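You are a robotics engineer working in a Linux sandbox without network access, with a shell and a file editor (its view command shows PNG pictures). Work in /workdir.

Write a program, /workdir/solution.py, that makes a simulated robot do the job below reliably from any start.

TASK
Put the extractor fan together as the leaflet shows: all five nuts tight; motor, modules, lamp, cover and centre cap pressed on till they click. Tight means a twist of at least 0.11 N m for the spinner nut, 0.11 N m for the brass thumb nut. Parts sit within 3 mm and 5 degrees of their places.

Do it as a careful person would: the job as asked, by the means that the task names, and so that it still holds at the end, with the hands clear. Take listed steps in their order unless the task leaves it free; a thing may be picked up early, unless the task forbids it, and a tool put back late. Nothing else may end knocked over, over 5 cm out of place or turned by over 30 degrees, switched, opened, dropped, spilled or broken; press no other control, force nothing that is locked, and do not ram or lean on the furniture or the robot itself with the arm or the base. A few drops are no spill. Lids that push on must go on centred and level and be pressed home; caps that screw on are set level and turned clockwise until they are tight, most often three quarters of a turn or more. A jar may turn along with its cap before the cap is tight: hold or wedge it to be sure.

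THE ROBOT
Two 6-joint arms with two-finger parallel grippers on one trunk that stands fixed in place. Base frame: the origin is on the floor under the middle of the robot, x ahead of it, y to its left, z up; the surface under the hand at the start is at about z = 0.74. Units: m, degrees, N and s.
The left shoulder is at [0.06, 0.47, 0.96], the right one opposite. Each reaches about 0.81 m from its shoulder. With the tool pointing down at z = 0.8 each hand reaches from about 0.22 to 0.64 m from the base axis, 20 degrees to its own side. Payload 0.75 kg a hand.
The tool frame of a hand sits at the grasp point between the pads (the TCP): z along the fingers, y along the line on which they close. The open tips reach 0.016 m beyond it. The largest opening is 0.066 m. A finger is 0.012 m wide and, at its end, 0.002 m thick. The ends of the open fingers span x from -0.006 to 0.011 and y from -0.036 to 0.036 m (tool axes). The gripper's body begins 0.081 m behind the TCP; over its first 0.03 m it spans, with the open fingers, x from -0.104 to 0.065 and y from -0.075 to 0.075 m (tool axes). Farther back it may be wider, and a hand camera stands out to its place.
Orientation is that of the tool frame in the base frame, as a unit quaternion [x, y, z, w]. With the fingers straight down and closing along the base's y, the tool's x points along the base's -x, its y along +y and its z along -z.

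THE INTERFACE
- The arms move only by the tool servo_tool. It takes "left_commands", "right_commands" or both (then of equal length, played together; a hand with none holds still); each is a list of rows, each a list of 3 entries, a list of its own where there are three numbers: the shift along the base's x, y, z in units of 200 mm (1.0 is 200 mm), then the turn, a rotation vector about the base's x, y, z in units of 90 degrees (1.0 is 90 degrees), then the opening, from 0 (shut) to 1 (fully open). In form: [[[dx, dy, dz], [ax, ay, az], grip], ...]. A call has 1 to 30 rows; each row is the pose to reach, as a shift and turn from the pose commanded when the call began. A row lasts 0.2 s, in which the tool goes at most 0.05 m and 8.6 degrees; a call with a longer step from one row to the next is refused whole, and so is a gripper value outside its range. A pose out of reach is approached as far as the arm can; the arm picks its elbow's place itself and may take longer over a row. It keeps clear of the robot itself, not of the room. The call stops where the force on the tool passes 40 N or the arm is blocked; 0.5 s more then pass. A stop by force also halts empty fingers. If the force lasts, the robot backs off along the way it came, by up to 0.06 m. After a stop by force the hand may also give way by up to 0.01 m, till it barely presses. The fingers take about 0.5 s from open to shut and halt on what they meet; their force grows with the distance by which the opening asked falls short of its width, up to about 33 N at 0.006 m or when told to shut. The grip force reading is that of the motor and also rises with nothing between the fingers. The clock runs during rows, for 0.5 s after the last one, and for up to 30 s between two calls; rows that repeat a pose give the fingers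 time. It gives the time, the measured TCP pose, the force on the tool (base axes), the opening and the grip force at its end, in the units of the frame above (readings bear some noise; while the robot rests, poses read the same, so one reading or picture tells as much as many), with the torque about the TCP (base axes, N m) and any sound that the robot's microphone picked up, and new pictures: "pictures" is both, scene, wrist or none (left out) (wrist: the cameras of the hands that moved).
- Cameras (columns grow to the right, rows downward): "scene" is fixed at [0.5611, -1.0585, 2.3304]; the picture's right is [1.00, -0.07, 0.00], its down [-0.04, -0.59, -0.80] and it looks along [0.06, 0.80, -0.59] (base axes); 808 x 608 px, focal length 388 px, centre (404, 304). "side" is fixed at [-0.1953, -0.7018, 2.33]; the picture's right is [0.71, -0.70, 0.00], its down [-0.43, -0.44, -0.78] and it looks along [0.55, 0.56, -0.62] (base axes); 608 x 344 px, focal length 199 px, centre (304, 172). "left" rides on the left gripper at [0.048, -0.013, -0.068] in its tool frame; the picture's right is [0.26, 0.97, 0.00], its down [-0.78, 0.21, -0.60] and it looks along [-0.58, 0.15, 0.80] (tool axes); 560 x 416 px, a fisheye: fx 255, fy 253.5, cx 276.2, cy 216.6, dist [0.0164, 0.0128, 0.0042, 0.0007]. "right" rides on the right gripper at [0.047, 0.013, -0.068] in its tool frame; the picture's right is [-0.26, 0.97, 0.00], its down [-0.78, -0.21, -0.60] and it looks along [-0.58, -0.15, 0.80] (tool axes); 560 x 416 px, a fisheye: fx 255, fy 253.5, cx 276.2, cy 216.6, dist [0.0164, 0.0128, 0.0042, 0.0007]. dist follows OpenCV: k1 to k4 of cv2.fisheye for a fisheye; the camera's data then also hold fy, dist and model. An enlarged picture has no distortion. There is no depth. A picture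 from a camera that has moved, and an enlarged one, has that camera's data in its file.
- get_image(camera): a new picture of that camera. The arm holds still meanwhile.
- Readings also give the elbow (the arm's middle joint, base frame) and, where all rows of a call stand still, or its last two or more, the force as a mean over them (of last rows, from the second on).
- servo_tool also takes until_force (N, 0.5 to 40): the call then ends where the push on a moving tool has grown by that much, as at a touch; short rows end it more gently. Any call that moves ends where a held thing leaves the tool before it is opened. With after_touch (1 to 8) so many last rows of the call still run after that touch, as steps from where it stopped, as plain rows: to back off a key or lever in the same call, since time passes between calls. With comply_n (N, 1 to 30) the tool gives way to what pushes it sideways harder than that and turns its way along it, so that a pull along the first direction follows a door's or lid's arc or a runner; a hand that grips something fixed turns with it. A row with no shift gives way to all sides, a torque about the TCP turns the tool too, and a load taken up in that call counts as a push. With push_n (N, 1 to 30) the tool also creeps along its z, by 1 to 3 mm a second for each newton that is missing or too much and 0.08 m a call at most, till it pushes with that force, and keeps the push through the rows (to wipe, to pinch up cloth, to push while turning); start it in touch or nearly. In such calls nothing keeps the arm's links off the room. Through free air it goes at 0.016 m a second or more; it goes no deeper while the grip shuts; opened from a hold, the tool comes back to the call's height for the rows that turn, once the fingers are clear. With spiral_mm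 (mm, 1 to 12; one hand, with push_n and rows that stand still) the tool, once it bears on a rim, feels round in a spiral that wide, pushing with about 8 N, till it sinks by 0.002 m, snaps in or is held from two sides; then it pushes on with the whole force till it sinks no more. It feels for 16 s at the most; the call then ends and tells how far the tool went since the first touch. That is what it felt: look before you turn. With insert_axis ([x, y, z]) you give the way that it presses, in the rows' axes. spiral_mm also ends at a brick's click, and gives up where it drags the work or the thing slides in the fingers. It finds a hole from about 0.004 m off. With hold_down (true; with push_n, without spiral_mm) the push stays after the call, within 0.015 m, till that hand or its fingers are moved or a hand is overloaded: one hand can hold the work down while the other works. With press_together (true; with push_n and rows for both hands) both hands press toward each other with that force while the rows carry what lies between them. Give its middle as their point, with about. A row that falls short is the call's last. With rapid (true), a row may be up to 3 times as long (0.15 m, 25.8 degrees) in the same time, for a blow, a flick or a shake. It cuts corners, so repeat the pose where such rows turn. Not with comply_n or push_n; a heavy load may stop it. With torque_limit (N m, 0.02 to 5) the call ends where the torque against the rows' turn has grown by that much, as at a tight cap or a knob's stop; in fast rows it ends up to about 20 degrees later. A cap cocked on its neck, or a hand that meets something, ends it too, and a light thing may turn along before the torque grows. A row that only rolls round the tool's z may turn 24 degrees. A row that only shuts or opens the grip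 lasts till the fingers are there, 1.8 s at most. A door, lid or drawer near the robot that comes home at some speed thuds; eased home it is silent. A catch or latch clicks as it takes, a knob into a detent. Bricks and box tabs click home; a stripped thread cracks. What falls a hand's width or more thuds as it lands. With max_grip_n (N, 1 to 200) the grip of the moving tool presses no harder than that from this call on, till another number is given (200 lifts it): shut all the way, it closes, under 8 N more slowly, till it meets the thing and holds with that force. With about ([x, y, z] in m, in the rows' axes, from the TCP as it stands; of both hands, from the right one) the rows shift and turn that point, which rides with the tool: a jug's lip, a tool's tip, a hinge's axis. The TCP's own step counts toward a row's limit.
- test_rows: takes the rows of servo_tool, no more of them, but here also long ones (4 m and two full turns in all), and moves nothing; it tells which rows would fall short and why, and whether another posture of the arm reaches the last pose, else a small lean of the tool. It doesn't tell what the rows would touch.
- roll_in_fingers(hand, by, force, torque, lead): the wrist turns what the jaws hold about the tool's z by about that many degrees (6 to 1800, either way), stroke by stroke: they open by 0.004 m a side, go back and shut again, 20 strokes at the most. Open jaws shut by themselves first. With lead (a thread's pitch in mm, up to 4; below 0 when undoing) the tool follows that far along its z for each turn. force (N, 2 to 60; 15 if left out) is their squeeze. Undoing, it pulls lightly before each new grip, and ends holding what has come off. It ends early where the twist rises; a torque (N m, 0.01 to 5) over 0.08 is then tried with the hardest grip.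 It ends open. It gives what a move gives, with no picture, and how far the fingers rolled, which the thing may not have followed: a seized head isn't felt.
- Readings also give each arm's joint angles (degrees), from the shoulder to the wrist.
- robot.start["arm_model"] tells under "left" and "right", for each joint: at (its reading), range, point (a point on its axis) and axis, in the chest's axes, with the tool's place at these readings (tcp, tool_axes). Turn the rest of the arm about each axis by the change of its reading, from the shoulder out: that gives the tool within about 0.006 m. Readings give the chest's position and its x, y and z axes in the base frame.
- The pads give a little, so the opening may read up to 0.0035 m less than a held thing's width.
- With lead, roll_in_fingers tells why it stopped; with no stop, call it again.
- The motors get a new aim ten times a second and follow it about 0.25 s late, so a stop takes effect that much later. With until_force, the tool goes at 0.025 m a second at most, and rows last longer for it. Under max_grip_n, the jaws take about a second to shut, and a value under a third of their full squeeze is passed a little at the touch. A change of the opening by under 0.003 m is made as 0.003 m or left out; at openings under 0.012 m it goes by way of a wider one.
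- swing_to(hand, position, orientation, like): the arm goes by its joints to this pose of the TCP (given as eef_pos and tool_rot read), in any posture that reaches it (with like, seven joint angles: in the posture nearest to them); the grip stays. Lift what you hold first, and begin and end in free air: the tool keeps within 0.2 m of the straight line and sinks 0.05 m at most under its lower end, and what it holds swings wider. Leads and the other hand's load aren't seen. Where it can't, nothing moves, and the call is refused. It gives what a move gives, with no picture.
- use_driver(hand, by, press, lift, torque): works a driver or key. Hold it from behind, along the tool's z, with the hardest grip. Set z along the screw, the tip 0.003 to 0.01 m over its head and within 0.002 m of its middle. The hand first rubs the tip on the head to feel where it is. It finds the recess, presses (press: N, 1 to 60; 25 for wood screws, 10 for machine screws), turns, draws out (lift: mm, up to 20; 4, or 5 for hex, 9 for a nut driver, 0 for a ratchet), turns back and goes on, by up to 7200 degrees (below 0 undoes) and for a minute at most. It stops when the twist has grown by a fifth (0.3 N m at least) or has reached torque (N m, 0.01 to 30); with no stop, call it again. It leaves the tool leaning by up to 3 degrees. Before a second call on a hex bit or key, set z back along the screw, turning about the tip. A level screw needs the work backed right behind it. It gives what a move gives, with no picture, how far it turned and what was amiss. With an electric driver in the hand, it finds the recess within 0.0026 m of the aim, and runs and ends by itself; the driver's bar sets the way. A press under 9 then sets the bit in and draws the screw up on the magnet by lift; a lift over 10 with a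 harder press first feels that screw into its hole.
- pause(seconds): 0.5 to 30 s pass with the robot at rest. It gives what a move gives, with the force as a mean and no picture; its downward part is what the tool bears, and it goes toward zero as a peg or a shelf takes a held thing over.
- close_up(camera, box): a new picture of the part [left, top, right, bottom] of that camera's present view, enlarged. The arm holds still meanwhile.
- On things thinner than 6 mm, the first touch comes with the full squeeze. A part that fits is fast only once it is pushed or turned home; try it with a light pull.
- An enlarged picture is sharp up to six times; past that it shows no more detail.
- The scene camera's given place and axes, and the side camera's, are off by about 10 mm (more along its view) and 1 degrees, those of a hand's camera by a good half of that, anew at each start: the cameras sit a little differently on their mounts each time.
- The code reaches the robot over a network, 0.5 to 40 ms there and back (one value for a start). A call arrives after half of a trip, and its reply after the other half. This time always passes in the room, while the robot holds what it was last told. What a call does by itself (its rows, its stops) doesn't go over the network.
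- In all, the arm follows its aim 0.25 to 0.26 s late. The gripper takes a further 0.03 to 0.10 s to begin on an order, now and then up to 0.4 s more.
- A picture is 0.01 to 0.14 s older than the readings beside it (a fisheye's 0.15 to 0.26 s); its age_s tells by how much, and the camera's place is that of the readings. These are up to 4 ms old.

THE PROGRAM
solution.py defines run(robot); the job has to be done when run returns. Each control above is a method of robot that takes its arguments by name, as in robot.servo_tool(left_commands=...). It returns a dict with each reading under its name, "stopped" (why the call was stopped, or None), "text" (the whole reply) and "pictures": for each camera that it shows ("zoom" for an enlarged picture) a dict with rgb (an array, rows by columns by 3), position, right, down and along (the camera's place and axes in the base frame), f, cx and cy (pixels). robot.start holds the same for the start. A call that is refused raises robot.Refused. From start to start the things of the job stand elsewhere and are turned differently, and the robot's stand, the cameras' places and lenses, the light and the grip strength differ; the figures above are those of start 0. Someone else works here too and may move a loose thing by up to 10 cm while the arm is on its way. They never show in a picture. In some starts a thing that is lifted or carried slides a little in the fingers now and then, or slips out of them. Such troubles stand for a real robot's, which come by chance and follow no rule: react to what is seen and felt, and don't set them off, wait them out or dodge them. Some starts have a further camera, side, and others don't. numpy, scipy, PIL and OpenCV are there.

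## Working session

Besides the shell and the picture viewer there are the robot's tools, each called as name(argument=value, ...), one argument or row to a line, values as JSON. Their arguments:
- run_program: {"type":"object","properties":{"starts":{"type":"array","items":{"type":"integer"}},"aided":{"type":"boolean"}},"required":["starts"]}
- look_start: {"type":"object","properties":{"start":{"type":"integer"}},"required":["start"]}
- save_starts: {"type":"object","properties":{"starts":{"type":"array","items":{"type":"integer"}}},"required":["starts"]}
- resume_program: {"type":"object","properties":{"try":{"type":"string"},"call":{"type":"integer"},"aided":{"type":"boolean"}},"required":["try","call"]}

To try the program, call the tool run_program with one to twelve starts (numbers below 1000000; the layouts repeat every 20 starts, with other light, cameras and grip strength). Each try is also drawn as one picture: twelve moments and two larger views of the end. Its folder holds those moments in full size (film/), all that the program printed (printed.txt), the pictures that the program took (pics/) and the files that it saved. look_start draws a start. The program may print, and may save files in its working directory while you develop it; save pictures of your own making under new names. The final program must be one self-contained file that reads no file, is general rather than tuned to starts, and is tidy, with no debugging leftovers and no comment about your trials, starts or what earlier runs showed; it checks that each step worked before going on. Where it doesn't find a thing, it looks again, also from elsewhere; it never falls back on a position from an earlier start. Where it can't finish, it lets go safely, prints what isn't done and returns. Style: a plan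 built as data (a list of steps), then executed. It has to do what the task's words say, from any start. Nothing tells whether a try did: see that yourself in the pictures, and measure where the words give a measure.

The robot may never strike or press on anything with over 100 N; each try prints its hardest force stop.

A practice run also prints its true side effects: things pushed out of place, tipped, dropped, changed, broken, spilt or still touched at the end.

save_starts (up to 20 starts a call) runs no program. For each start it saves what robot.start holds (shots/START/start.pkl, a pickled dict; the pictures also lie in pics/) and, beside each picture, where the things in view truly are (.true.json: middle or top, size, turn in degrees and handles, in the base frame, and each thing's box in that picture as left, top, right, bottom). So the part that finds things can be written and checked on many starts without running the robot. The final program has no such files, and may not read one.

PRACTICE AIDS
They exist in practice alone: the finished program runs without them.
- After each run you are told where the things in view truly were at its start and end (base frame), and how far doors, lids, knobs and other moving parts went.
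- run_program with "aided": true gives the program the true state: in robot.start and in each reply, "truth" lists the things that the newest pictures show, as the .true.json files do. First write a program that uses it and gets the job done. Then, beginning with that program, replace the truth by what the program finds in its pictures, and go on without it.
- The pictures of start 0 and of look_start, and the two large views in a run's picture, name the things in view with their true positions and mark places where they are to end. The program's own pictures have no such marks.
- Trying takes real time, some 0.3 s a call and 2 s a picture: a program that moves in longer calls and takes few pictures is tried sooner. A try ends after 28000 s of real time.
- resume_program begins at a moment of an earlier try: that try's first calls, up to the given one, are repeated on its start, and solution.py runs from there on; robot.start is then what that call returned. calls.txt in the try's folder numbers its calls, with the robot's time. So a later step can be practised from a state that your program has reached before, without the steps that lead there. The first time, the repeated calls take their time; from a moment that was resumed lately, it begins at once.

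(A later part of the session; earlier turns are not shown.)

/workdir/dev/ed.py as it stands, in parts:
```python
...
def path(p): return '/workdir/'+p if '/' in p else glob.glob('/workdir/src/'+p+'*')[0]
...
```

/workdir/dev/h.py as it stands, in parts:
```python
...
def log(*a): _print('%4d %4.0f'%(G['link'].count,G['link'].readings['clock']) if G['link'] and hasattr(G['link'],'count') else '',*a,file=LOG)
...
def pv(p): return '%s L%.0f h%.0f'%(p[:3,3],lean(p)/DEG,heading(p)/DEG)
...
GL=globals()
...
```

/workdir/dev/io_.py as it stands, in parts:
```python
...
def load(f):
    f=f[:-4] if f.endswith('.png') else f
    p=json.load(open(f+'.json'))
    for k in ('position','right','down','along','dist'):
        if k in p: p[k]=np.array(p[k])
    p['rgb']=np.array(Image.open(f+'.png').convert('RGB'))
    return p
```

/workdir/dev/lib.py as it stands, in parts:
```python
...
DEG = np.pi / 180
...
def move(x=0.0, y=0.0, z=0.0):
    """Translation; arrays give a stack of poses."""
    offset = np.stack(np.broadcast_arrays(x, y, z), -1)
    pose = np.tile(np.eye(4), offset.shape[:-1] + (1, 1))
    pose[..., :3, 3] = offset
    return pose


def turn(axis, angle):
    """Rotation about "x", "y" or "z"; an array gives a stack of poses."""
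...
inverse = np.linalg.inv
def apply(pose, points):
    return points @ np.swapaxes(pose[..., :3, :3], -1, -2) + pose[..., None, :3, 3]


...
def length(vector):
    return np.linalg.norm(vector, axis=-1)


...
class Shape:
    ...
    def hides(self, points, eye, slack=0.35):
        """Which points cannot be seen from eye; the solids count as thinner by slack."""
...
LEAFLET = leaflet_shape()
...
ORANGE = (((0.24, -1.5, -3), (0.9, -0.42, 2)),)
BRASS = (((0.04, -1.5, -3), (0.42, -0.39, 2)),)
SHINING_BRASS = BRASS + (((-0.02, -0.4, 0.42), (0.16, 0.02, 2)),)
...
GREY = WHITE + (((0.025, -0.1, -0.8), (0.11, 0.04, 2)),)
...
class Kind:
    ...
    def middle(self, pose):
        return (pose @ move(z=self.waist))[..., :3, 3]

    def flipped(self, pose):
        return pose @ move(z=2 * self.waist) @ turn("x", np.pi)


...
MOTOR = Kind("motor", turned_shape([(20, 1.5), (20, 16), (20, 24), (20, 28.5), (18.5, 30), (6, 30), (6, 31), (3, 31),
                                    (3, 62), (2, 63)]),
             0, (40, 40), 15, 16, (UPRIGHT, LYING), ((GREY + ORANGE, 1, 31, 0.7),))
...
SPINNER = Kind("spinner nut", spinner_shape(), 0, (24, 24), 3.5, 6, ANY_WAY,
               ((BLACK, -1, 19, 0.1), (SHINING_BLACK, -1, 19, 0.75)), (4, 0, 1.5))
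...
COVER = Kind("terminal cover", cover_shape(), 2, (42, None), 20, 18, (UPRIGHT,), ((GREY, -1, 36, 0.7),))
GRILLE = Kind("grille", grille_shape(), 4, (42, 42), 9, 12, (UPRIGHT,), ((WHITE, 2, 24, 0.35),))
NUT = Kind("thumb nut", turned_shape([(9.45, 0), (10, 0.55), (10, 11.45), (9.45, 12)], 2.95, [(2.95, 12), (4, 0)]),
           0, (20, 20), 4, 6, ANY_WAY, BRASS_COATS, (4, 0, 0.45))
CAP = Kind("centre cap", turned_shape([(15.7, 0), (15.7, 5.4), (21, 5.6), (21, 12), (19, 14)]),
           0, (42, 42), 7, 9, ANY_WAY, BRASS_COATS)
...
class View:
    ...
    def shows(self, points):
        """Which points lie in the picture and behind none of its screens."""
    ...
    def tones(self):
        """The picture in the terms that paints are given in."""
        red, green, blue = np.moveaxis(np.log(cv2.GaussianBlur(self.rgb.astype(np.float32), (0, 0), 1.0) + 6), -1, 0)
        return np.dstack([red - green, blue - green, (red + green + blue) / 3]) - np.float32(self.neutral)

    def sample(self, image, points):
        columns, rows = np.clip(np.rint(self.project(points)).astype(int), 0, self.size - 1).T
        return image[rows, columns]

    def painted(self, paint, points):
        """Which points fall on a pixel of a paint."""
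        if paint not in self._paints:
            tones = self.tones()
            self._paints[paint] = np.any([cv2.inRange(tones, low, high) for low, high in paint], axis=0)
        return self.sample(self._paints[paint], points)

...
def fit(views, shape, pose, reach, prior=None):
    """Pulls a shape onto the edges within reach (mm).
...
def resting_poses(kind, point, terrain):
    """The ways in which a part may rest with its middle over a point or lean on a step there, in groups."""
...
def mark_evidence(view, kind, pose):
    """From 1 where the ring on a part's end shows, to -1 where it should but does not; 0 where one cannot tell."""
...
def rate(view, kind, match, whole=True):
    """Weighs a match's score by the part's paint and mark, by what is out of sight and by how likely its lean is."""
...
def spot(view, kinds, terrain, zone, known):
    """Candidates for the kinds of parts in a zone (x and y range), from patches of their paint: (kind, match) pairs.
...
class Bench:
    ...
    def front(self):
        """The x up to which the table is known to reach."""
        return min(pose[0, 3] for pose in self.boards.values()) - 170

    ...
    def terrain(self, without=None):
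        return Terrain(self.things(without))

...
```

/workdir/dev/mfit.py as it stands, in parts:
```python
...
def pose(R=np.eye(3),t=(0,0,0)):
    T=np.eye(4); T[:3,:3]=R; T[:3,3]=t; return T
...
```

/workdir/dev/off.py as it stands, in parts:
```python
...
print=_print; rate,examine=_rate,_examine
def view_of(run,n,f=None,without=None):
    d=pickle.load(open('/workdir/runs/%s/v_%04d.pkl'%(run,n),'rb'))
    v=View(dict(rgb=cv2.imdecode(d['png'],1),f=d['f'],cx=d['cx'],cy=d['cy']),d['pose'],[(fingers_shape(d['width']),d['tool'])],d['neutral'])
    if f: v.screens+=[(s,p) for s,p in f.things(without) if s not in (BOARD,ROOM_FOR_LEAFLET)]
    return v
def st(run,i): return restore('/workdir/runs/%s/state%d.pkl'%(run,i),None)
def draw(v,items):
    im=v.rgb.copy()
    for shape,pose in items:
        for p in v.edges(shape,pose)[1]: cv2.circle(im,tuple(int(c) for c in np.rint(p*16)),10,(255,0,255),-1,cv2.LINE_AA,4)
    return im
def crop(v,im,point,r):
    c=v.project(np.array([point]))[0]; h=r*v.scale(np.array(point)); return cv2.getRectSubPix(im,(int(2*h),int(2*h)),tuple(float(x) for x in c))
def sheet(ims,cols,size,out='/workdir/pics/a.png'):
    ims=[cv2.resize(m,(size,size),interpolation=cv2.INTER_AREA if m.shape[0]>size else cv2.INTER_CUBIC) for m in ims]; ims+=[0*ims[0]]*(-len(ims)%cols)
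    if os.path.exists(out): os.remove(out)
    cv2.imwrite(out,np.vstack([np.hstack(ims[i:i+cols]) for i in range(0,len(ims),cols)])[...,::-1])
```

View /workdir/pics/a.png

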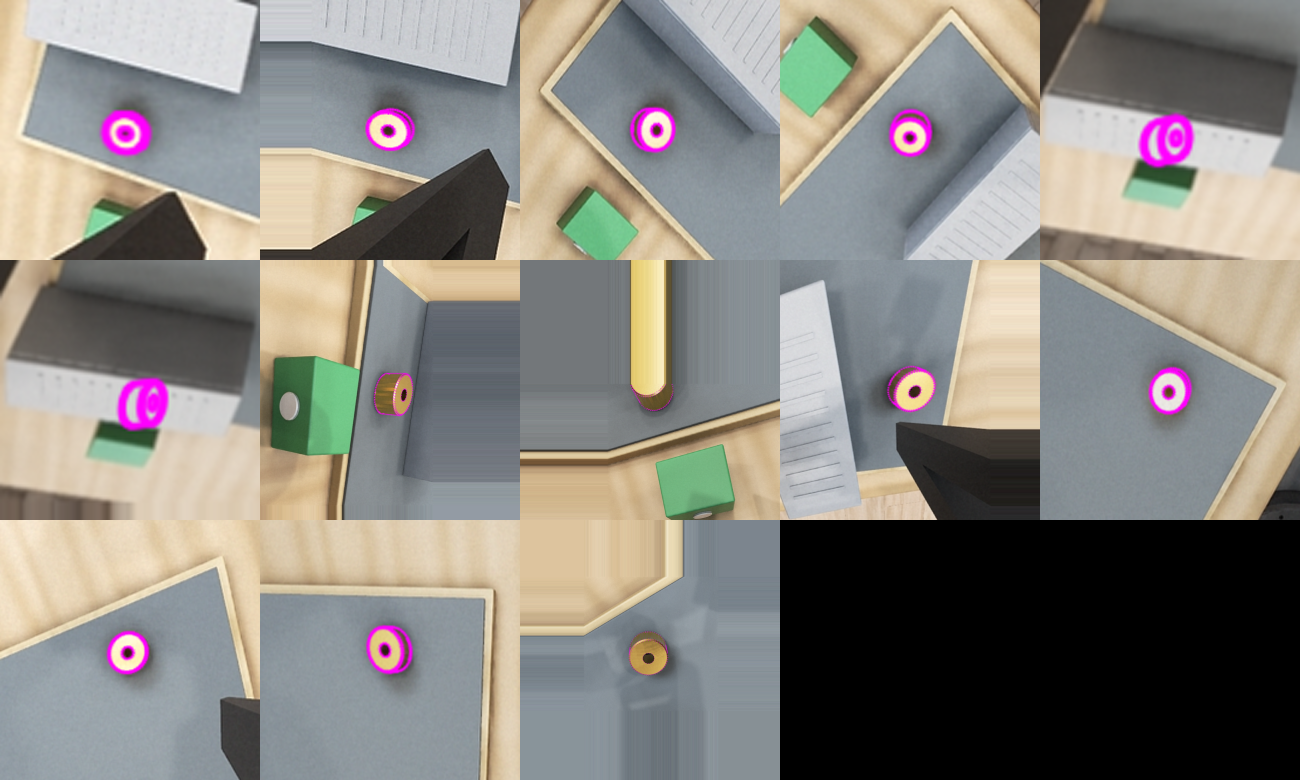

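```bash
cd /workdir; cat > /tmp/b.py <<'E'
exec(open('/workdir/dev/off.py').read())
r='055_start62'; f=st(r,18); mid=np.array([302.5,-339.3,753.]); ims=[]
for n in (49,65,67,77,801,849,857):
    v=view_of(r,n)
    m=fit([v],NUT.shape,move(303,-338.8,747),3,(move(303,-338.8,747),[5,5,2,.05,.05,1]))
    eye=(inverse(m.pose)@v.pose)[:3,3]; pts=NUT.patches[0]; fa=pts[~NUT.shape.hides(pts,eye)]; P=apply(m.pose,fa*[.9,.9,1])
    T=v.sample(v.tones(),P); top=fa[:,2]>11.5
    np.set_printoptions(precision=2)
    print(n,'edge %.2f'%m.score,'rated %.2f'%rate(v,NUT,m).score,'brass %.2f shining %.2f'%(v.painted(BRASS,P).mean(),v.painted(SHINING_BRASS,P).mean()),'top',np.median(T[top],0),np.median(v.sample(v.rgb,P)[top],0),'side',np.median(T[~top],0) if (~top).any() else None,(~top).mean(),'mark %.2f %.2f'%(mark_evidence(v,NUT,m.pose),mark_evidence(v,NUT,NUT.flipped(m.pose))))
    ims.append(crop(v,v.rgb,mid,30))
sheet(ims,4,300)
E
python3 /tmp/b.py; cat src/s5_*
```

```text
49 edge 0.79 rated 0.03 brass 0.00 shining 0.00 top [ 0.01 -0.17  5.38] [255. 253. 216.] side [ 0.04 -0.2   5.02] 0.47572815533980584 mark 0.00 0.00
65 edge 0.74 rated 0.32 brass 0.16 shining 0.22 top [ 0.11 -0.26  0.37] [252. 239. 193.] side [ 0.14 -0.34 -0.22] 0.47058823529411764 mark 0.00 0.00
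67 edge 0.76 rated 0.36 brass 0.12 shining 0.25 top [ 0.1  -0.2   0.37] [253.5 242.  206. ] side [ 0.17 -0.33 -0.41] 0.45454545454545453 mark 0.00 0.00
77 edge 0.77 rated 0.35 brass 0.23 shining 0.23 top [ 0.11 -0.3   0.32] [252.  238.5 185.5] side [ 0.17 -0.35 -0.35] 0.4489795918367347 mark 0.00 0.00
801 edge 0.80 rated 0.18 brass 0.08 shining 0.08 top [ 0.09 -0.11  0.34] [233.  230.5 218.5] side [ 0.11 -0.15  0.25] 0.5423728813559322 mark 0.00 0.00
849 edge 0.83 rated 0.36 brass 0.14 shining 0.22 top [ 0.09 -0.25  0.36] [254.  245.5 199. ] side [ 0.1  -0.28  0.32] 0.5462184873949579 mark 0.00 0.00
857 edge 0.73 rated 0.73 brass 0.94 shining 0.94 top [ 0.15 -0.48  0.16] [225. 206. 129.] side [ 0.19 -0.46 -0.62] 0.46534653465346537 mark 0.00 0.00
# ------------------------------------------------------------------------------ free movement

class Terrain:
    """A height map of the things on the table and of the robot's own deck."""

    CORNER, CELL, CELLS = np.array([100.0, -860.0]), 2.0, (440, 860)

    def __init__(self, things):
        heights = np.full(self.CELLS, TABLE, np.float32)
        heights[:int((DECK_FRONT - self.CORNER[0]) / self.CELL)] = DECK_TOP
        for shape, pose in things:
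            points = apply(pose, shape.skin)
            gapless = np.full(self.CELLS, TABLE, np.float32)
            np.maximum.at(gapless, self._cells(points), points[:, 2])
            size = int(np.ceil(shape.spacing / self.CELL)) | 1
            heights = np.maximum(heights, cv2.morphologyEx(gapless, cv2.MORPH_CLOSE, np.ones((size, size))))
        self.heights = heights
        self.near = cv2.dilate(heights, cv2.getStructuringElement(cv2.MORPH_ELLIPSE, (3, 3)))
        self.far = cv2.dilate(heights, cv2.getStructuringElement(cv2.MORPH_ELLIPSE, (13, 13)))

    def _cells(self, points):
        cells = ((points[..., :2] - self.CORNER) / self.CELL).astype(int)
        return np.clip(cells[..., 0], 0, self.CELLS[0] - 1), np.clip(cells[..., 1], 0, self.CELLS[1] - 1)

    def height(self, points):
        return self.heights[self._cells(points)]

    def level_spots(self, points, radius):
        """Which points have nothing but level table or mat within radius."""
        kernel = cv2.getStructuringElement(cv2.MORPH_ELLIPSE, (int(2 * radius / self.CELL) | 1,) * 2)
        high, low = (filter_(self.heights, kernel)[self._cells(points)] for filter_ in (cv2.dilate, cv2.erode))
        return (high - low < 1.5) & (high < TABLE + BOARD_THICKNESS + 0.6)

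    def gap(self, poses, points, wide=False):
        """For each pose, how far its lowest point stays above what is under or close beside it."""
        points = apply(poses, points)
        return (points[..., 2] - (self.far if wide else self.near)[self._cells(points)]).min(-1)

    def room(self, poses, opening, wide=False):
        """For each tool pose, the gap under the hand."""
        fingers, body = hand_points(round(opening))
        return np.minimum(self.gap(poses, fingers, wide), self.gap(poses, body, True) - 4)


@lru_cache(maxsize=None)
def hand_points(opening):
    """Points on the fingers and on the rest of the hand, in the tool frame."""
    fingers, body = Shape(5.0), Shape(19.0)
    for side in (-1, 1):
        fingers.block(finger_wedge(opening, side))
        body.box((-12, 12), side * (opening / 2 + np.array([12, 26])), (-81, -40))
    body.box((35, 62), (-30, 30), (-81, -66))
    body.box((-100, 62), (-72, 72), (-111, -81))
    wrist = Shape(45.0)
    wrist.box((-85, 70), (-60, 60), (-250, -111))
    return np.unique(fingers.skin.round(1), axis=0), np.unique(np.r_[body.skin, wrist.skin].round(1), axis=0)


def route(arm, goal, terrain, margin=14.0):
    """The lowest way to a tool pose that goes up, across and down clear of the terrain, as joint angles."""
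    start = arm.tool()
    for level in min(start[2, 3], goal[2, 3]) + np.arange(0, 320, 12):
        above = [move(z=max(0, level - pose[2, 3])) @ pose for pose in (start, goal)]
        first, last = arm.solve(np.array(above))
        samples = np.linspace(first, last, int(np.abs(last - first).max() / (1.5 * DEG)) + 2)
        poses = arm.tool(samples)
        gaps = terrain.room(poses, max(arm.grip, arm.width()), wide=True)
        if arm.load:
            part, held = arm.load
            gaps = np.minimum(gaps, terrain.gap(poses @ held, part.kind.hull, wide=True))
        if gaps.min() < margin or np.isinf(strain(last)):
            continue
        pace = np.maximum(length(np.diff(poses[:, :3, 3], axis=0)) / 36,
                          length(to_vector(inverse(poses[:-1]) @ poses[1:])[:, 3:]) / (6.5 * DEG))
        legs = [np.linspace(first, last, int(pace.max() * len(pace)) + 2)[1:]]
        if above[0][2, 3] > start[2, 3] + 1:
            legs.insert(0, np.r_[arm.straight(start, above[0], 22), [first]])
        if above[1][2, 3] > goal[2, 3] + 1:
            legs.append(np.r_[[last], arm.straight(above[1], goal, 22)])
        return np.concatenate(legs)
    return None


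def travel(arm, goal, terrain):
    path = route(arm, goal, terrain)
    if path is None:
        raise Trouble(f"the {arm.name} hand has no free way")
    arm.follow(path)


def effort(arm, poses):
    """The cost of going to each of the tool poses: an awkward posture and a long way both count."""
    joints = arm.solve(poses)
    return strain(joints) + np.abs(joints - arm.joints()) @ [0.2, 0.2, 0.2, 0.2, 0.2, 0.12]


def viewpoints(arm, point, distance, bearings, slants, rolls):
    """Tool poses that show a point clear of the fingers, from the given bearings and slants off the vertical."""
    sight = move(*arm.mount()[:3, 3]) @ turn("y", -15 * DEG) @ turn("x", -4 * DEG * arm.side)
    bearing, slant, roll = lattice(bearings, slants, rolls).T
    eyes = move(*point) @ turn("z", bearing) @ turn("y", slant) @ turn("z", roll - bearing) @ move(z=distance)
    return eyes @ DOWN @ inverse(sight)


def go_to_best(arm, poses, costs, terrain, margin=14.0):
    """Travels to the cheapest of the tool poses that is free and can be reached."""
    costs = costs + effort(arm, poses)
    order = np.argsort(costs)[:np.isfinite(costs).sum()]
    for batch in np.array_split(order, len(order) // 60 + 1):
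        for index in batch[terrain.room(poses[batch], max(arm.grip, arm.width()), wide=True) > margin][:4]:
            if route(arm, poses[index], terrain) is not None:
                return travel(arm, poses[index], terrain)
    raise Trouble(f"the {arm.name} hand cannot get there")


def go_to_view(arm, terrain, point, distance, bearing=0.0, slant=20.0, roll=None):
    """Takes the camera to a distance from a point, near a bearing off the shoulder's, a slant and a roll (degrees)."""
    home = np.arctan2(*(arm.shoulder[:3, 3] - point)[1::-1])
    bearings, slants = np.arange(-45, 46, 15), np.arange(-15, 31, 5)
    rolls = np.arange(-180, 180, 30) if roll is None else roll + np.arange(-45, 46, 15)
    poses = viewpoints(arm, point, distance, home + (bearing + bearings) * DEG, (slant + slants) * DEG,
                       home + np.pi + rolls * DEG)
    costs = np.square(lattice(bearings, slants, 0 * rolls if roll is None else rolls - roll) / [30, 15, 40]).sum(1)
    go_to_best(arm, poses, costs, terrain)


def park(arm, terrain):
    poses = arm.shoulder @ move(220, -30 * arm.side, 30) @ turn("z", np.arange(-90, 91, 30) * DEG) @ DOWN
    if length(arm.tool()[:3, 3] - poses[0, :3, 3]) > 60:
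        go_to_best(arm, poses, 0.0, terrain)


# -------------------------------------------------------------------------------- calibration

ERROR_SPREAD = np.r_[[1.5 * DEG] * 6, [4.0] * 3, [0.15 * DEG] * 3, [6.0] * 3, [0.6 * DEG] * 3]


def whitener(match, millimetres, degrees):
    """Scales a match's pose error to units of its spread, allowing for what the pictures cannot tell."""
    floor = np.diag(np.square([millimetres] * 3 + [degrees * DEG] * 3))
    return np.linalg.cholesky(inverse(inverse(match.information + 1e-4 * np.eye(6)) + floor)).T


def calibrate(arm, finger_sights, housing_sights, housing=None):
    """Fits the arm's errors to matches in its camera's frame. Returns the housing's pose and each sight's misfit."""
    joints = np.array([angles for angles, _ in housing_sights]).reshape(-1, 6)
    matches = finger_sights + [match for _, match in housing_sights]
    seen = inverse(np.array([match.pose for match in matches]))
    scales = np.array([whitener(match, 0.3, 0.3) for match in finger_sights]
                      + [whitener(match, 0.15, 0.06) for _, match in housing_sights])

    def housing_pose(values):
        return move(values[18], values[19], TABLE) @ turn("z", values[20])

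    def misfits(values):
        mount = arm.mount(values[:18])
        expected = [inverse(mount)] * len(finger_sights)
        if len(joints):
            expected += list(inverse(arm.tool(joints, values[:18]) @ mount) @ housing_pose(values))
        return (scales @ to_vector(seen @ np.array(expected))[..., None])[..., 0]

    spreads = np.r_[ERROR_SPREAD, (1e3, 1e3, 1e3) if housing is None else (0.5, 0.5, 0.2 * DEG)]
    if housing is None:
        housing = arm.tool(joints[-1]) @ arm.mount() @ matches[-1].pose if len(joints) else np.eye(4)
    centre = np.r_[np.zeros(18), housing[:2, 3], heading(housing)]
    values = np.r_[arm.errors, centre[18:]]
    for tolerance in (1e3, 1e3, 30, 10, 5, 5):
        misfit = misfits(values)
        weight = 1 / np.sqrt(1 + np.square(length(misfit) / tolerance))[:, None]
        jacobian = np.array([((misfits(values + step) - misfit) * weight).ravel() for step in 1e-5 * np.eye(21)]).T / 1e-5
        values = values - np.linalg.solve(jacobian.T @ jacobian + np.diag(spreads ** -2.0),
                                          jacobian.T @ (misfit * weight).ravel() + (values - centre) / spreads ** 2)
    arm.errors = values[:18]
    return housing_pose(values), length(misfits(values))[len(finger_sights):]


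def in_camera(view, match):
    return Match(inverse(view.pose) @ match.pose, match.score, match.information)


def sight_fingers(arm, opening, reach):
    """Where the camera sees its own fingers, or None."""
    arm.set_grip(opening, rest=3)
    tool = arm.tool()
    view = arm.look(tool[:3, 3], 62)
    view.screens = []
    shape = fingers_shape(round(arm.width()))
    offsets = lattice(*[spread(-reach, reach, 2.0)] * 3)
    poses = [sweep(view, shape, [tool], part, 2.0, 1)[0] for part in np.array_split(offsets, 6)]
    match = max((fit([view], shape, pose, 3.0, (pose, [9, 9, 9] + [0.02] * 3)) for pose in poses), key=lambda m: m.score)
    return in_camera(view, match) if match.score > 0.3 else None


HOUSING_SEEN, HOUSING_THERE = 0.48, 0.36
FLAT = np.array([50, 50, 0.07, 0.0007, 0.0007, 1])


def search_housing(view, shape, centre, radius):
    """Looks for the housing at any heading within radius of a point of the table."""
    found = []
    for x, y, _ in disc(radius, 90.0):
        poses = move(centre[0] + x, centre[1] + y, TABLE) @ turn("z", around(45))
        found += sweep(view, shape, poses, disc(66, 6.0), 6.0, 2, samples=150)
    rough = sorted((fit([view], shape, pose, 8.0) for pose in found), key=lambda match: -match.score)
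    poses = [match.pose @ turn("z", angle) for match in rough[:2] for angle in (0, -0.05, 0.05)]
    poses += [rough[0].pose @ move(DUCT_X) @ turn("z", angle) @ move(-DUCT_X) for angle in around(4)[1:]]
    return best_fit([view], shape, poses, 8.0)


def refind_housing(view, shape, pose, radius, prior=None, pivot=None):
    """Fits the housing where it is expected, then within radius of there; it may have turned along with a nut at pivot."""
    match = fit([view], shape, pose, 4.0, prior)
    if match.score < HOUSING_SEEN + 0.05:
        turns = turn("z", np.arange(-8, 9, 2) * DEG)
        if pivot is not None:
            turns = pivot @ turn("z", np.arange(-44, 13, 2) * DEG) @ inverse(pivot)
        found = sweep(view, shape, pose @ turns, disc(radius, 2.5, (-6, 0, 6)), 2.5, 4, 200, screened=True)
        match = max(match, best_fit([view], shape, found, 5.0, prior), key=lambda found: found.score)
    return jiggle([view], shape, match, 3.5, HOUSING_SEEN, prior)


def search_flat(view, shape, centre, radius, headings):
    """Looks for a large thing that stands flat on the table."""
    poses = move(centre[0], centre[1], TABLE) @ turn("z", headings)
    found = sweep(view, shape, poses, disc(radius, 9.0), 9.0, 6, samples=200, peaks=2)
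    return max((fit([view], shape, pose, 14.0, (pose, FLAT)) for pose in found), key=lambda match: match.score)
```

View /workdir/pics/a.png

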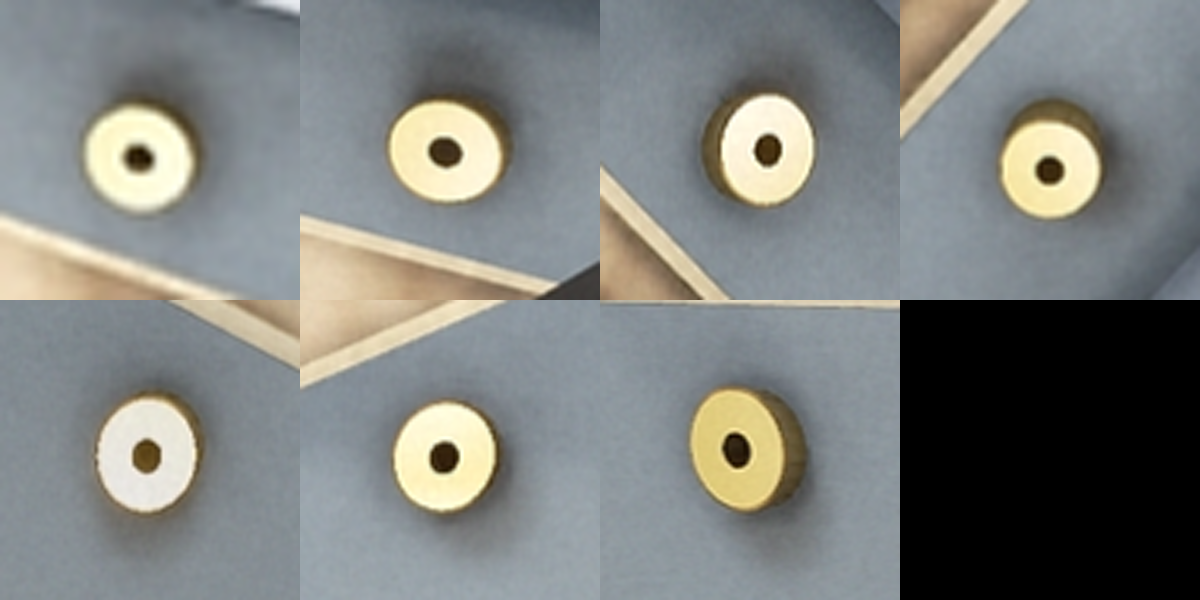

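```bash
cd /workdir; ls shots | tr '\n' ' '; ls shots/18 shots/18/pics 2>/dev/null; python3 - <<'E'
import json,glob
f=glob.glob('/workdir/shots/18/**/*scene*.true.json',recursive=True)[0]
d=json.load(open(f)); print(type(d)); 
for t in (d if isinstance(d,list) else d.get('things',d)): print(str(t)[:260])
E
cat > /tmp/b.py <<'E'
exec(open('/workdir/dev/off.py').read())
np.set_printoptions(precision=2)
r='055_start78'; f=st(r,6); f7=st(r,7); ter=f.terrain(LEAFLET)
for p in f.parts: p.lost=True
ter=f.terrain(LEAFLET)
import re
for l in open('/workdir/runs/%s/log.txt'%r):
    if 'loose motor' in l: print(l.strip()[:150])
print({k:pv(v) for k,v in f.boards.items()})
E
python3 /tmp/b.py
```

```text
0 1 10 11 12 13 14 15 16 17 18 19 2 3 4 5 6 7 8 9 shots/18:
pics
start.pkl

shots/18/pics:
000_left.json
000_left.png
000_left.true.json
000_right.json
000_right.png
000_right.true.json
000_scene.json
000_scene.png
000_scene.true.json
000_side.json
000_side.png
000_side.true.json
<class 'dict'>
{'name': 'fan housing', 'centre': [0.427, 0.021, 0.779], 'size': [0.216, 0.16, 0.079], 'yaw': 159.0, 'tilt': 0, 'foot_top_z': [0.74, 0.819], 'box': [387, 445, 454, 497]}
{'name': 'impeller', 'centre': [0.419, 0.207, 0.758], 'size': [0.085, 0.089, 0.024], 'yaw': -80.0, 'tilt': 11, 'foot_top_z': [0.737, 0.779], 'box': [380, 491, 405, 504]}
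{'name': 'fan grille', 'centre': [0.506, 0.419, 0.761], 'size': [0.134, 0.134, 0.024], 'yaw': 77.0, 'tilt': 0, 'foot_top_z': [0.749, 0.773], 'box': [306, 502, 360, 536]}
{'name': 'fan motor', 'centre': [0.561, 0.21, 0.776], 'size': [0.04, 0.04, 0.063], 'yaw': -170.0, 'tilt': 28, 'foot_top_z': [0.738, 0.815], 'box': [353, 470, 366, 489]}
{'name': 'spinner nut', 'centre': [0.299, 0.491, 0.758], 'size': [0.024, 0.024, 0.018], 'yaw': 51.0, 'tilt': 0, 'foot_top_z': [0.749, 0.767], 'box': [363, 548, 371, 557]}
{'name': 'timer module', 'centre': [0.387, -0.185, 0.764], 'size': [0.022, 0.034, 0.03], 'yaw': 158.0, 'tilt': 0, 'foot_top_z': [0.749, 0.778], 'box': [453, 448, 463, 459]}
{'name': 'humidity sensor', 'centre': [0.353, -0.309, 0.764], 'size': [0.022, 0.022, 0.03], 'yaw': -125.0, 'tilt': 0, 'foot_top_z': [0.749, 0.778], 'box': [476, 439, 484, 448]}
{'name': 'pilot lamp', 'centre': [0.467, -0.418, 0.761], 'size': [0.014, 0.014, 0.024], 'yaw': 102.0, 'tilt': 0, 'foot_top_z': [0.749, 0.773]}
{'name': 'terminal cover', 'centre': [0.504, -0.294, 0.767], 'size': [0.042, 0.099, 0.036], 'yaw': -56.0, 'tilt': 0, 'foot_top_z': [0.749, 0.785], 'box': [447, 428, 459, 441]}
{'name': 'brass thumb nut', 'centre': [0.329, 0.259, 0.755], 'size': [0.02, 0.019, 0.012], 'yaw': 20.0, 'tilt': 0, 'foot_top_z': [0.749, 0.761], 'box': [401, 510, 407, 516]}
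{'name': 'brass thumb nut', 'centre': [0.365, 0.431, 0.755], 'size': [0.02, 0.019, 0.012], 'yaw': -136.0, 'tilt': 0, 'foot_top_z': [0.749, 0.761], 'box': [360, 531, 366, 538]}
{'name': 'brass thumb nut', 'centre': [0.593, -0.188, 0.75], 'size': [0.02, 0.019, 0.012], 'yaw': -98.0, 'tilt': 90, 'foot_top_z': [0.737, 0.762]}
{'name': 'brass thumb nut', 'centre': [0.401, -0.281, 0.755], 'size': [0.02, 0.019, 0.012], 'yaw': 23.0, 'tilt': 0, 'foot_top_z': [0.749, 0.761]}
{'name': 'brass centre cap', 'centre': [0.353, -0.41, 0.756], 'size': [0.042, 0.042, 0.014], 'yaw': -129.0, 'tilt': 0, 'foot_top_z': [0.749, 0.763], 'box': [486, 433, 496, 439]}
{'name': 'fan fittings board', 'centre': [0.425, -0.29, 0.744], 'size': [0.27, 0.3, 0.009], 'yaw': -91.0, 'tilt': 0, 'foot_top_z': [0.74, 0.749], 'box': [415, 424, 510, 470]}
{'name': 'fan parts board', 'centre': [0.424, 0.36, 0.744], 'size': [0.27, 0.3, 0.009], 'yaw': -90.0, 'tilt': 0, 'foot_top_z': [0.74, 0.749], 'box': [302, 487, 421, 561]}
108  217   loose motor 0.40 (other way 0.34) [669.1  32.3 789. ] L94 h88 moved [ 7.9  2.5 29.4]
157  321   loose motor 0.00 (other way 0.00) [ 474.5 -278.4  747.8] L2 h-0 moved [ -7.7 -13.1 -39.5]
203  409   loose motor 0.27 (other way 0.21) [396.8 -95.4 759.9] L89 h-175 moved [ 2.  14.1 -5.3]
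249  492   loose motor 0.27 (other way 0.20) [397.1 -96.6 761.5] L86 h-175 moved [-6.8 18.1 -5.6]
281  552   loose motor 0.28 (other way 0.22) [689.8 -16.6 760.9] L90 h-175 moved [ 9.  11.1  0.8]
309  608   loose motor 0.28 (other way 0.22) [667.7 -38.1 784.8] L89 h-176 moved [-17.6   2.1  25.6]
352  704   loose motor 0.46 (other way 0.10) [572.6 245.3 748.2] L28 h2 moved [0.4 1.6 0.6]
367  725   loose motor 0.55 (other way 0.15) [370.2 160.4 739.8] L0 h-0 moved [ 0.2 -0.1  1. ]
{0: '[432.37 374.91 739.99] L0 h92', 1: '[ 452.27 -274.43  739.99] L0 h90'}
```

```bash
cd /workdir; cat > /tmp/b.py <<'E'
exec(open('/workdir/dev/off.py').read())
np.set_printoptions(precision=2)
r='055_start78'; f=st(r,5); ter=f.terrain(LEAFLET)
P=move(572.6,245.3,748.2)
# true pose from the held close look
v=view_of(r,352); best=None
for az in range(0,360,15):
    p=P@turn('z',az*DEG)@turn('y',28*DEG)
    m=fit([v],MOTOR.shape,p,3,(p,[5,5,3,.1,.1,1]))
    if best is None or m.score>best.score: best=m
T=best.pose; print(best.score,pv(T),T[:3,2]); mid=MOTOR.middle(T); print('mid',mid,'board',apply(inverse(f.boards[0]),mid[None]))
ims=[]
for n in range(45,100):
    if not os.path.exists('/workdir/runs/%s/v_%04d.pkl'%(r,n)): continue
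    v=view_of(r,n)
    if not(v.shows(mid[None])[0] and length(v.pose[:3,3]-mid)<480): continue
    m=fit([v],MOTOR.shape,T,4,(T,[25,25,2,.06,.06,1],move(*mid)))
    eye=(inverse(m.pose)@v.pose)[:3,3]; pts=MOTOR.patches[0]; fa=pts[~MOTOR.shape.hides(pts,eye)]; Q=apply(m.pose,fa*[.9,.9,1])
    t=v.sample(v.tones(),Q); top=fa[:,2]>29.5
    print(n,'edge %.2f rated %.2f paint %.2f'%(m.score,rate(v,MOTOR,m).score,v.painted(GREY+ORANGE,Q).mean()),'top',np.median(t[top],0),'side',np.median(t[~top],0),pv(m.pose))
    ims.append(crop(v,draw(v,[(MOTOR.shape,m.pose)]),mid,60))
g=resting_poses(MOTOR,np.r_[mid[:2],748],ter); print([len(x) for x in g]); print([ (pv(p),p[:3,2]) for p in g[-1]])
sheet(ims,5,260)
E
python3 /tmp/b.py
```

```text
0.6130303979293259 [572.62 245.32 748.23] L28 h-90 [ 0.02 -0.46  0.89]
mid [572.92 237.91 762.41] board [[-142.11 -135.37   22.44]]
62 edge 0.71 rated 0.50 paint 0.31 top [ 0.19 -0.17 -1.19] side [ 0.19 -0.16 -0.58] [572.8  245.12 748.73] L27 h-89
64 edge 0.61 rated 0.40 paint 0.39 top [0.01 0.02 0.07] side [ 0.16 -0.16 -0.45] [573.54 245.32 747.22] L27 h-89
72 edge 0.66 rated 0.34 paint 0.28 top [-0.02  0.03  0.44] side [ 0.09 -0.1  -0.33] [572.85 245.25 747.82] L28 h-89
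74 edge 0.73 rated 0.37 paint 0.27 top [-0.04  0.05  0.46] side [ 0.16 -0.16 -0.25] [572.92 245.05 747.46] L27 h-90
76 edge 0.66 rated 0.28 paint 0.19 top [-0.12  0.06  0.51] side [ 0.09 -0.09 -0.22] [572.51 245.34 747.51] L28 h-90
78 edge 0.70 rated 0.30 paint 0.20 top [-0.05  0.03  0.46] side [ 0.11 -0.12 -0.36] [572.88 246.02 747.42] L28 h-90
84 edge 0.58 rated 0.33 paint 0.32 top [-0.04  0.02  0.45] side [ 0.04 -0.01 -0.1 ] [572.74 246.02 747.43] L28 h-89
88 edge 0.66 rated 0.24 paint 0.15 top [-0.08  0.02  0.48] side [ 0.1  -0.07 -0.28] [572.66 245.79 747.08] L28 h-90
90 edge 0.68 rated 0.27 paint 0.18 top [-0.07  0.03  0.47] side [ 0.11 -0.09 -0.25] [572.27 246.29 747.71] L28 h-90
94 edge 0.65 rated 0.24 paint 0.15 top [-0.12  0.04  0.51] side [ 0.1  -0.06 -0.21] [572.63 245.65 747.22] L28 h-90
[1, 1, 24, 24, 2]
[('[571.6  241.08 743.11] L12 h-0', array([ 0.08, -0.2 ,  0.98])), ('[570.5  243.74 746.76] L23 h-0', array([ 0.15, -0.36,  0.92]))]
```

View /workdir/pics/a.png

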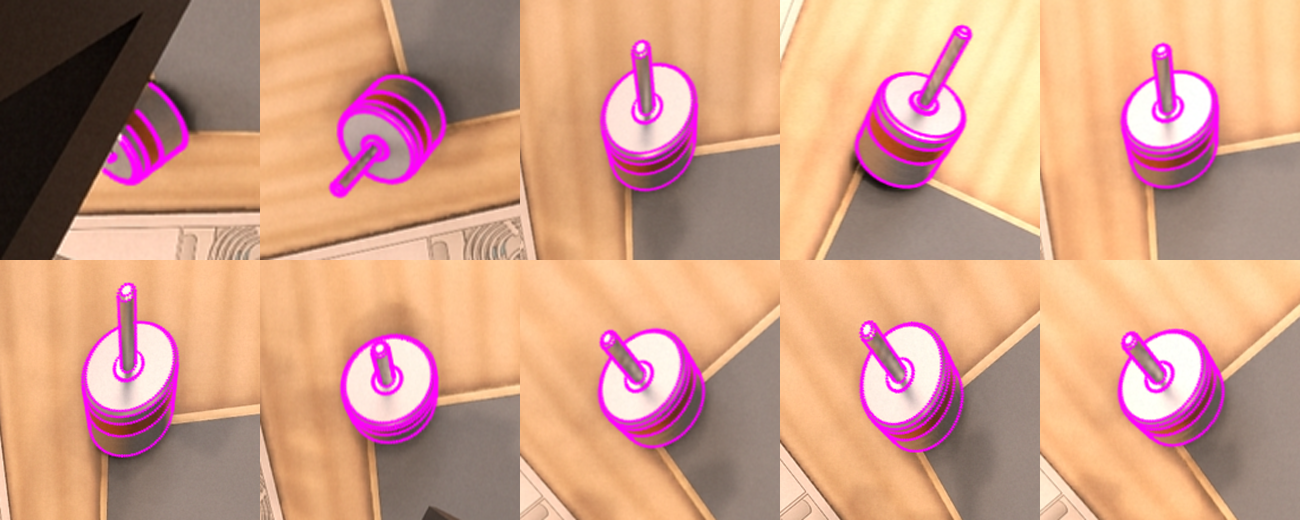

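```bash
cd /workdir; ls -d runs/05[2-5]_* | tr '\n' ' '; cat > dev/reg.py <<'E'
"""offline regression of spot(): python3 reg.py tag part nparts [kinds]"""
exec(open('/workdir/dev/off.py').read())
import json
tag,k,K=sys.argv[1],int(sys.argv[2]),int(sys.argv[3])
KINDS=[GL[n] for n in sys.argv[4].split(',')]
NAMES={'impeller':'impeller','fan grille':'grille','fan motor':'motor','spinner nut':'spinner nut','timer module':'timer','humidity sensor':'humidity sensor','pilot lamp':'lamp','terminal cover':'terminal cover','brass thumb nut':'thumb nut','brass centre cap':'centre cap'}
def truth(run,f):
    s=int(run.split('start')[1])%20; d=json.load(open('/workdir/shots/%d/pics/000_scene.true.json'%s))['things']
    b=[np.array(t['centre'][:2])*1e3 for n in('fan parts board','fan fittings board') for t in d if t['name']==n]
    a=[f.boards[i][:2,3] for i in (0,1)]
    ang=np.arctan2(*(a[0]-a[1])[::-1])-np.arctan2(*(b[0]-b[1])[::-1]); R=turn('z',ang)[:2,:2]
    return [(NAMES[t['name']],R@(np.array(t['centre'][:2])*1e3-(b[0]+b[1])/2)+(a[0]+a[1])/2) for t in d if t['name'] in NAMES]
def search_views(run):
    L=open('/workdir/runs/%s/log.txt'%run).read().split('\n')
    return [int(l.split()[0]) for l in L[:next(i for i,l in enumerate(L) if '== 6 ' in l)] if ' scores ' in l]
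if __name__=='__main__':
  out=[]
  for run in sorted(os.path.basename(p) for p in glob.glob('/workdir/runs/05[2-5]_start*'))[k::K]:
    try: f=st(run,5); ns=search_views(run)
    except Exception as e: print(run,'skip',e); continue
    T=truth(run,f); ground=f.terrain(LEAFLET)
    for n in ns[:12]:
        v=view_of(run,n,f)
        o,z=v.pose[:3,3],v.pose[:3,2]; c=o+z*(755-o[2])/z[2]
        zone=((max(f.front()-10,c[0]-230),c[0]+230),(c[1]-230,c[1]+230))
        C=spot(v,KINDS,ground,zone,[])
        vis=[i for i,(nm,p) in enumerate(T) if v.shows(np.array([[*p+d,757] for d in ([0,0],[12,0],[-12,0],[0,12],[0,-12])])).all() and length(np.r_[p,757]-o)<400]
        out.append((run,n,T,vis,[(kd.name,m.score,(m.pose@move(z=kd.height/2))[:3,3],m.pose) for kd,m in C]))
  pickle.dump(out,open('/tmp/reg_%s_%d.pkl'%(tag,k),'wb'))
E
cat > dev/regs.py <<'E'
import pickle,sys,glob,numpy as np,collections
for tag in sys.argv[1:]:
    D=[e for p in glob.glob('/tmp/reg_%s_?.pkl'%tag) for e in pickle.load(open(p,'rb'))]
    best=collections.defaultdict(float); per=collections.defaultdict(list); false=collections.defaultdict(lambda:collections.defaultdict(lambda:(0,)))
    kinds=sorted({c[0] for e in D for c in e[4]})
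    for run,n,T,vis,C in D:
        for i,(nm,p) in enumerate(T):
            if nm not in kinds: continue
            s=max([c[1] for c in C if c[0]==nm and np.linalg.norm(c[2][:2]-p)<16],default=0); best[nm,run,i]=max(best[nm,run,i],s)
            if i in vis: per[nm].append(s)
        for c in C:
            if not any(nm==c[0] and np.linalg.norm(c[2][:2]-p)<16 for nm,p in T) and c[1]>false[c[0]][run][0]:
                near=min((np.linalg.norm(c[2][:2]-p),nm) for nm,p in T)
                false[c[0]][run]=(round(c[1],2),run[4:],n,c[2].round().astype(int).tolist(),near[1] if near[0]<35 else '')
    print('==',tag,len(D))
    for k in kinds:
        p=np.array(per[k]); b=sorted((round(v,2),r[4:]) for (nm,r,i),v in best.items() if nm==k); fa=sorted(false[k].values(),reverse=True)
        print('%-15s views %d >.36 %.2f >.56 %.2f | worst'%(k,len(p),(p>.36).mean(),(p>.56).mean()),' '.join('%.2f:%s'%(v,r[5:]) for v,r in b[:7]),'| false>.36:',sum(x[0]>.36 for x in fa),'/',len(fa)); print('      ',fa[:4])
E
time (python3 dev/reg.py base 0 2 MOTOR,NUT,CAP,COVER,SPINNER,GRILLE & python3 dev/reg.py base 1 2 MOTOR,NUT,CAP,COVER,SPINNER,GRILLE; wait); python3 dev/regs.py base
```

```text
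runs/052_start20 runs/052_start22 runs/052_start24 runs/052_start28 runs/052_start30 runs/052_start31 runs/052_start34 runs/052_start35 runs/053_start21 runs/053_start23 runs/053_start25 runs/053_start26 runs/053_start27 runs/053_start29 runs/053_start32 runs/053_start33 runs/053_start36 runs/053_start37 runs/053_start38 runs/053_start39 runs/054_start43 runs/054_start44 runs/054_start45 runs/054_start46 runs/054_start47 runs/054_start50 runs/054_start52 runs/054_start53 runs/054_start54 runs/054_start56 runs/054_start57 runs/054_start58 runs/055_start60 runs/055_start61 runs/055_start62 runs/055_start64 runs/055_start68 runs/055_start69 runs/055_start71 runs/055_start74 runs/055_start75 runs/055_start76 runs/055_start78 runs/055_start79 
Still running in the background as job /tmp/bash_jobs.1000/c1ef5dffbf7b (pid 12095).Traceback (most recent call last):
  File "/workdir/dev/reg.py", line 21, in <module>
    T=truth(run,f); ground=f.terrain(LEAFLET)
  File "/workdir/dev/reg.py", line 11, in truth
    ang=np.arctan2(*(a[0]-a[1])[::-1])-np.arctan2(*(b[0]-b[1])[::-1]); R=turn('z',ang)[:2,:2]
                                                         ~^^^
IndexError: list index out of range
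```

```bash
kill -- -$(cat /tmp/bash_jobs.1000/c1ef5dffbf7b/pid); cd /workdir; python3 - <<'E'
import json,glob
for s in range(20):
    T={}
    for p in glob.glob('shots/%d/pics/*.true.json'%s):
        for t in json.load(open(p))['things']: T[t['name'],tuple(t['centre'])]=1
    print(s,len(T),sum('board' in k[0] for k in T),end=' | ')
E
cat > /tmp/p.py <<'E'
exec(open('/workdir/dev/off.py').read())
import cProfile,pstats
r='055_start78'; f=st(r,5); g=f.terrain(LEAFLET); v=view_of(r,74,f)
for k in (MOTOR,NUT,CAP,COVER,SPINNER,GRILLE):
    t=time.time(); c=spot(v,[k],g,((300,750),(0,460)),[]); print(k.name,len(c),'%.2f'%(time.time()-t))
E
python3 /tmp/p.py; echo $OMP_NUM_THREADS; nproc
```

```text
0 16 2 | 1 16 2 | 2 16 2 | 3 16 2 | 4 16 2 | 5 16 2 | 6 16 2 | 7 16 2 | 8 16 2 | 9 15 1 | 10 16 2 | 11 16 2 | 12 16 2 | 13 16 2 | 14 16 2 | 15 16 2 | 16 16 2 | 17 16 2 | 18 16 2 | 19 16 2 | motor 3 0.99
thumb nut 0 0.08
centre cap 0 0.04
terminal cover 0 0.07
spinner nut 6 0.87
grille 0 0.06

2
```

```bash
cd /workdir; python3 - <<'E'
s=open('dev/reg.py').read()
a=s.index('def truth'); b=s.index('def search_views')
s=s[:a]+'''cv2.setNumThreads(1)
def truth(run,f):
    s=int(run.split('start')[1])%20
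    d=list({(t['name'],tuple(t['centre'])):t for p in glob.glob('/workdir/shots/%d/pics/*.true.json'%s) for t in json.load(open(p))['things']}.values())
    ref={'fan parts board':f.boards[0],'fan fittings board':f.boards[1],'fan housing':f.housing}
    b=np.array([t['centre'][:2] for t in d if t['name'] in ref])*1e3; a=np.array([ref[t['name']][:2,3] for t in d if t['name'] in ref])
    z=((a-a.mean(0))@[1,1j]*np.conj((b-b.mean(0))@[1,1j])).sum(); R=turn('z',np.angle(z))[:2,:2]
    return [(NAMES[t['name']],R@(np.array(t['centre'][:2])*1e3-b.mean(0))+a.mean(0)) for t in d if t['name'] in NAMES]
'''+s[b:]
s=s.replace('ns[:12]','ns[:9]')
open('dev/reg.py','w').write(s)
E
export OMP_NUM_THREADS=1 OPENBLAS_NUM_THREADS=1; time (python3 dev/reg.py base 0 2 MOTOR,NUT,CAP,COVER,GRILLE & python3 dev/reg.py base 1 2 MOTOR,NUT,CAP,COVER,GRILLE; wait); python3 dev/regs.py base
```

```text
Still running in the background as job /tmp/bash_jobs.1000/053253a4f4af (pid 12148).
```

```bash
cat /tmp/bash_jobs.1000/053253a4f4af/stdout /tmp/bash_jobs.1000/053253a4f4af/stderr | cut -c1-420
```

```text
== base 382
centre cap      views 81 >.36 0.89 >.56 0.74 | worst 0.31:22 0.40:62 0.46:31 0.53:68 0.59:28 0.59:76 0.61:34 | false>.36: 3 / 44
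       [(np.float64(0.44), 'start53', 64, [533, -427, 769], 'centre cap'), (np.float64(0.43), 'start21', 65, [542, 381, 769], ''), (np.float64(0.37), 'start62', 58, [432, 179, 771], ''), (np.float64(0.36), 'start25', 53, [553, 464, 761], '')]
grille          views 73 >.36 0.95 >.56 0.95 | worst 0.64:62 0.64:78 0.66:71 0.68:74 0.69:57 0.71:34 0.73:61 | false>.36: 0 / 44
       [(np.float64(0.31), 'start56', 58, [519, 472, 758], 'grille'), (np.float64(0.21), 'start57', 57, [435, 42, 769], ''), (np.float64(0.21), 'start53', 66, [455, -92, 768], ''), (np.float64(0.21), 'start33', 67, [455, -86, 770], '')]
motor           views 81 >.36 0.86 >.56 0.35 | worst 0.00:38 0.00:78 0.42:62 0.44:74 0.44:76 0.46:23 0.48:47 | false>.36: 44 / 44
       [(np.float64(0.54), 'start79', 66, [547, 467, 760], ''), (np.float64(0.54), 'start52', 55, [580, 389, 768], 'grille'), (np.float64(0.54), 'start30', 54, [543, 278, 773], 'grille'), (np.float64(0.52), 'start33', 56, [556, 361, 774], 'grille')]
terminal cover  views 88 >.36 0.98 >.56 0.88 | worst 0.65:36 0.65:76 0.66:23 0.67:61 0.68:21 0.68:35 0.68:37 | false>.36: 44 / 44
       [(np.float64(0.77), 'start68', 58, [532, 141, 780], ''), (np.float64(0.71), 'start32', 64, [337, -291, 757], 'terminal cover'), (np.float64(0.68), 'start21', 54, [387, -219, 823], ''), (np.float64(0.67), 'start61', 55, [385, -220, 823], '')]
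thumb nut       views 341 >.36 0.84 >.56 0.74 | worst 0.00:69 0.00:78 0.20:43 0.31:29 0.34:78 0.36:62 0.40:79 | false>.36: 40 / 44
       [(np.float64(0.74), 'start56', 67, [518, -349, 753], ''), (np.float64(0.73), 'start36', 69, [520, -350, 753], ''), (np.float64(0.68), 'start76', 65, [529, -345, 746], ''), (np.float64(0.51), 'start31', 56, [600, -355, 750], 'humidity sensor')]

real	10m22.003s
user	20m20.893s
sys	0m2.895s
```

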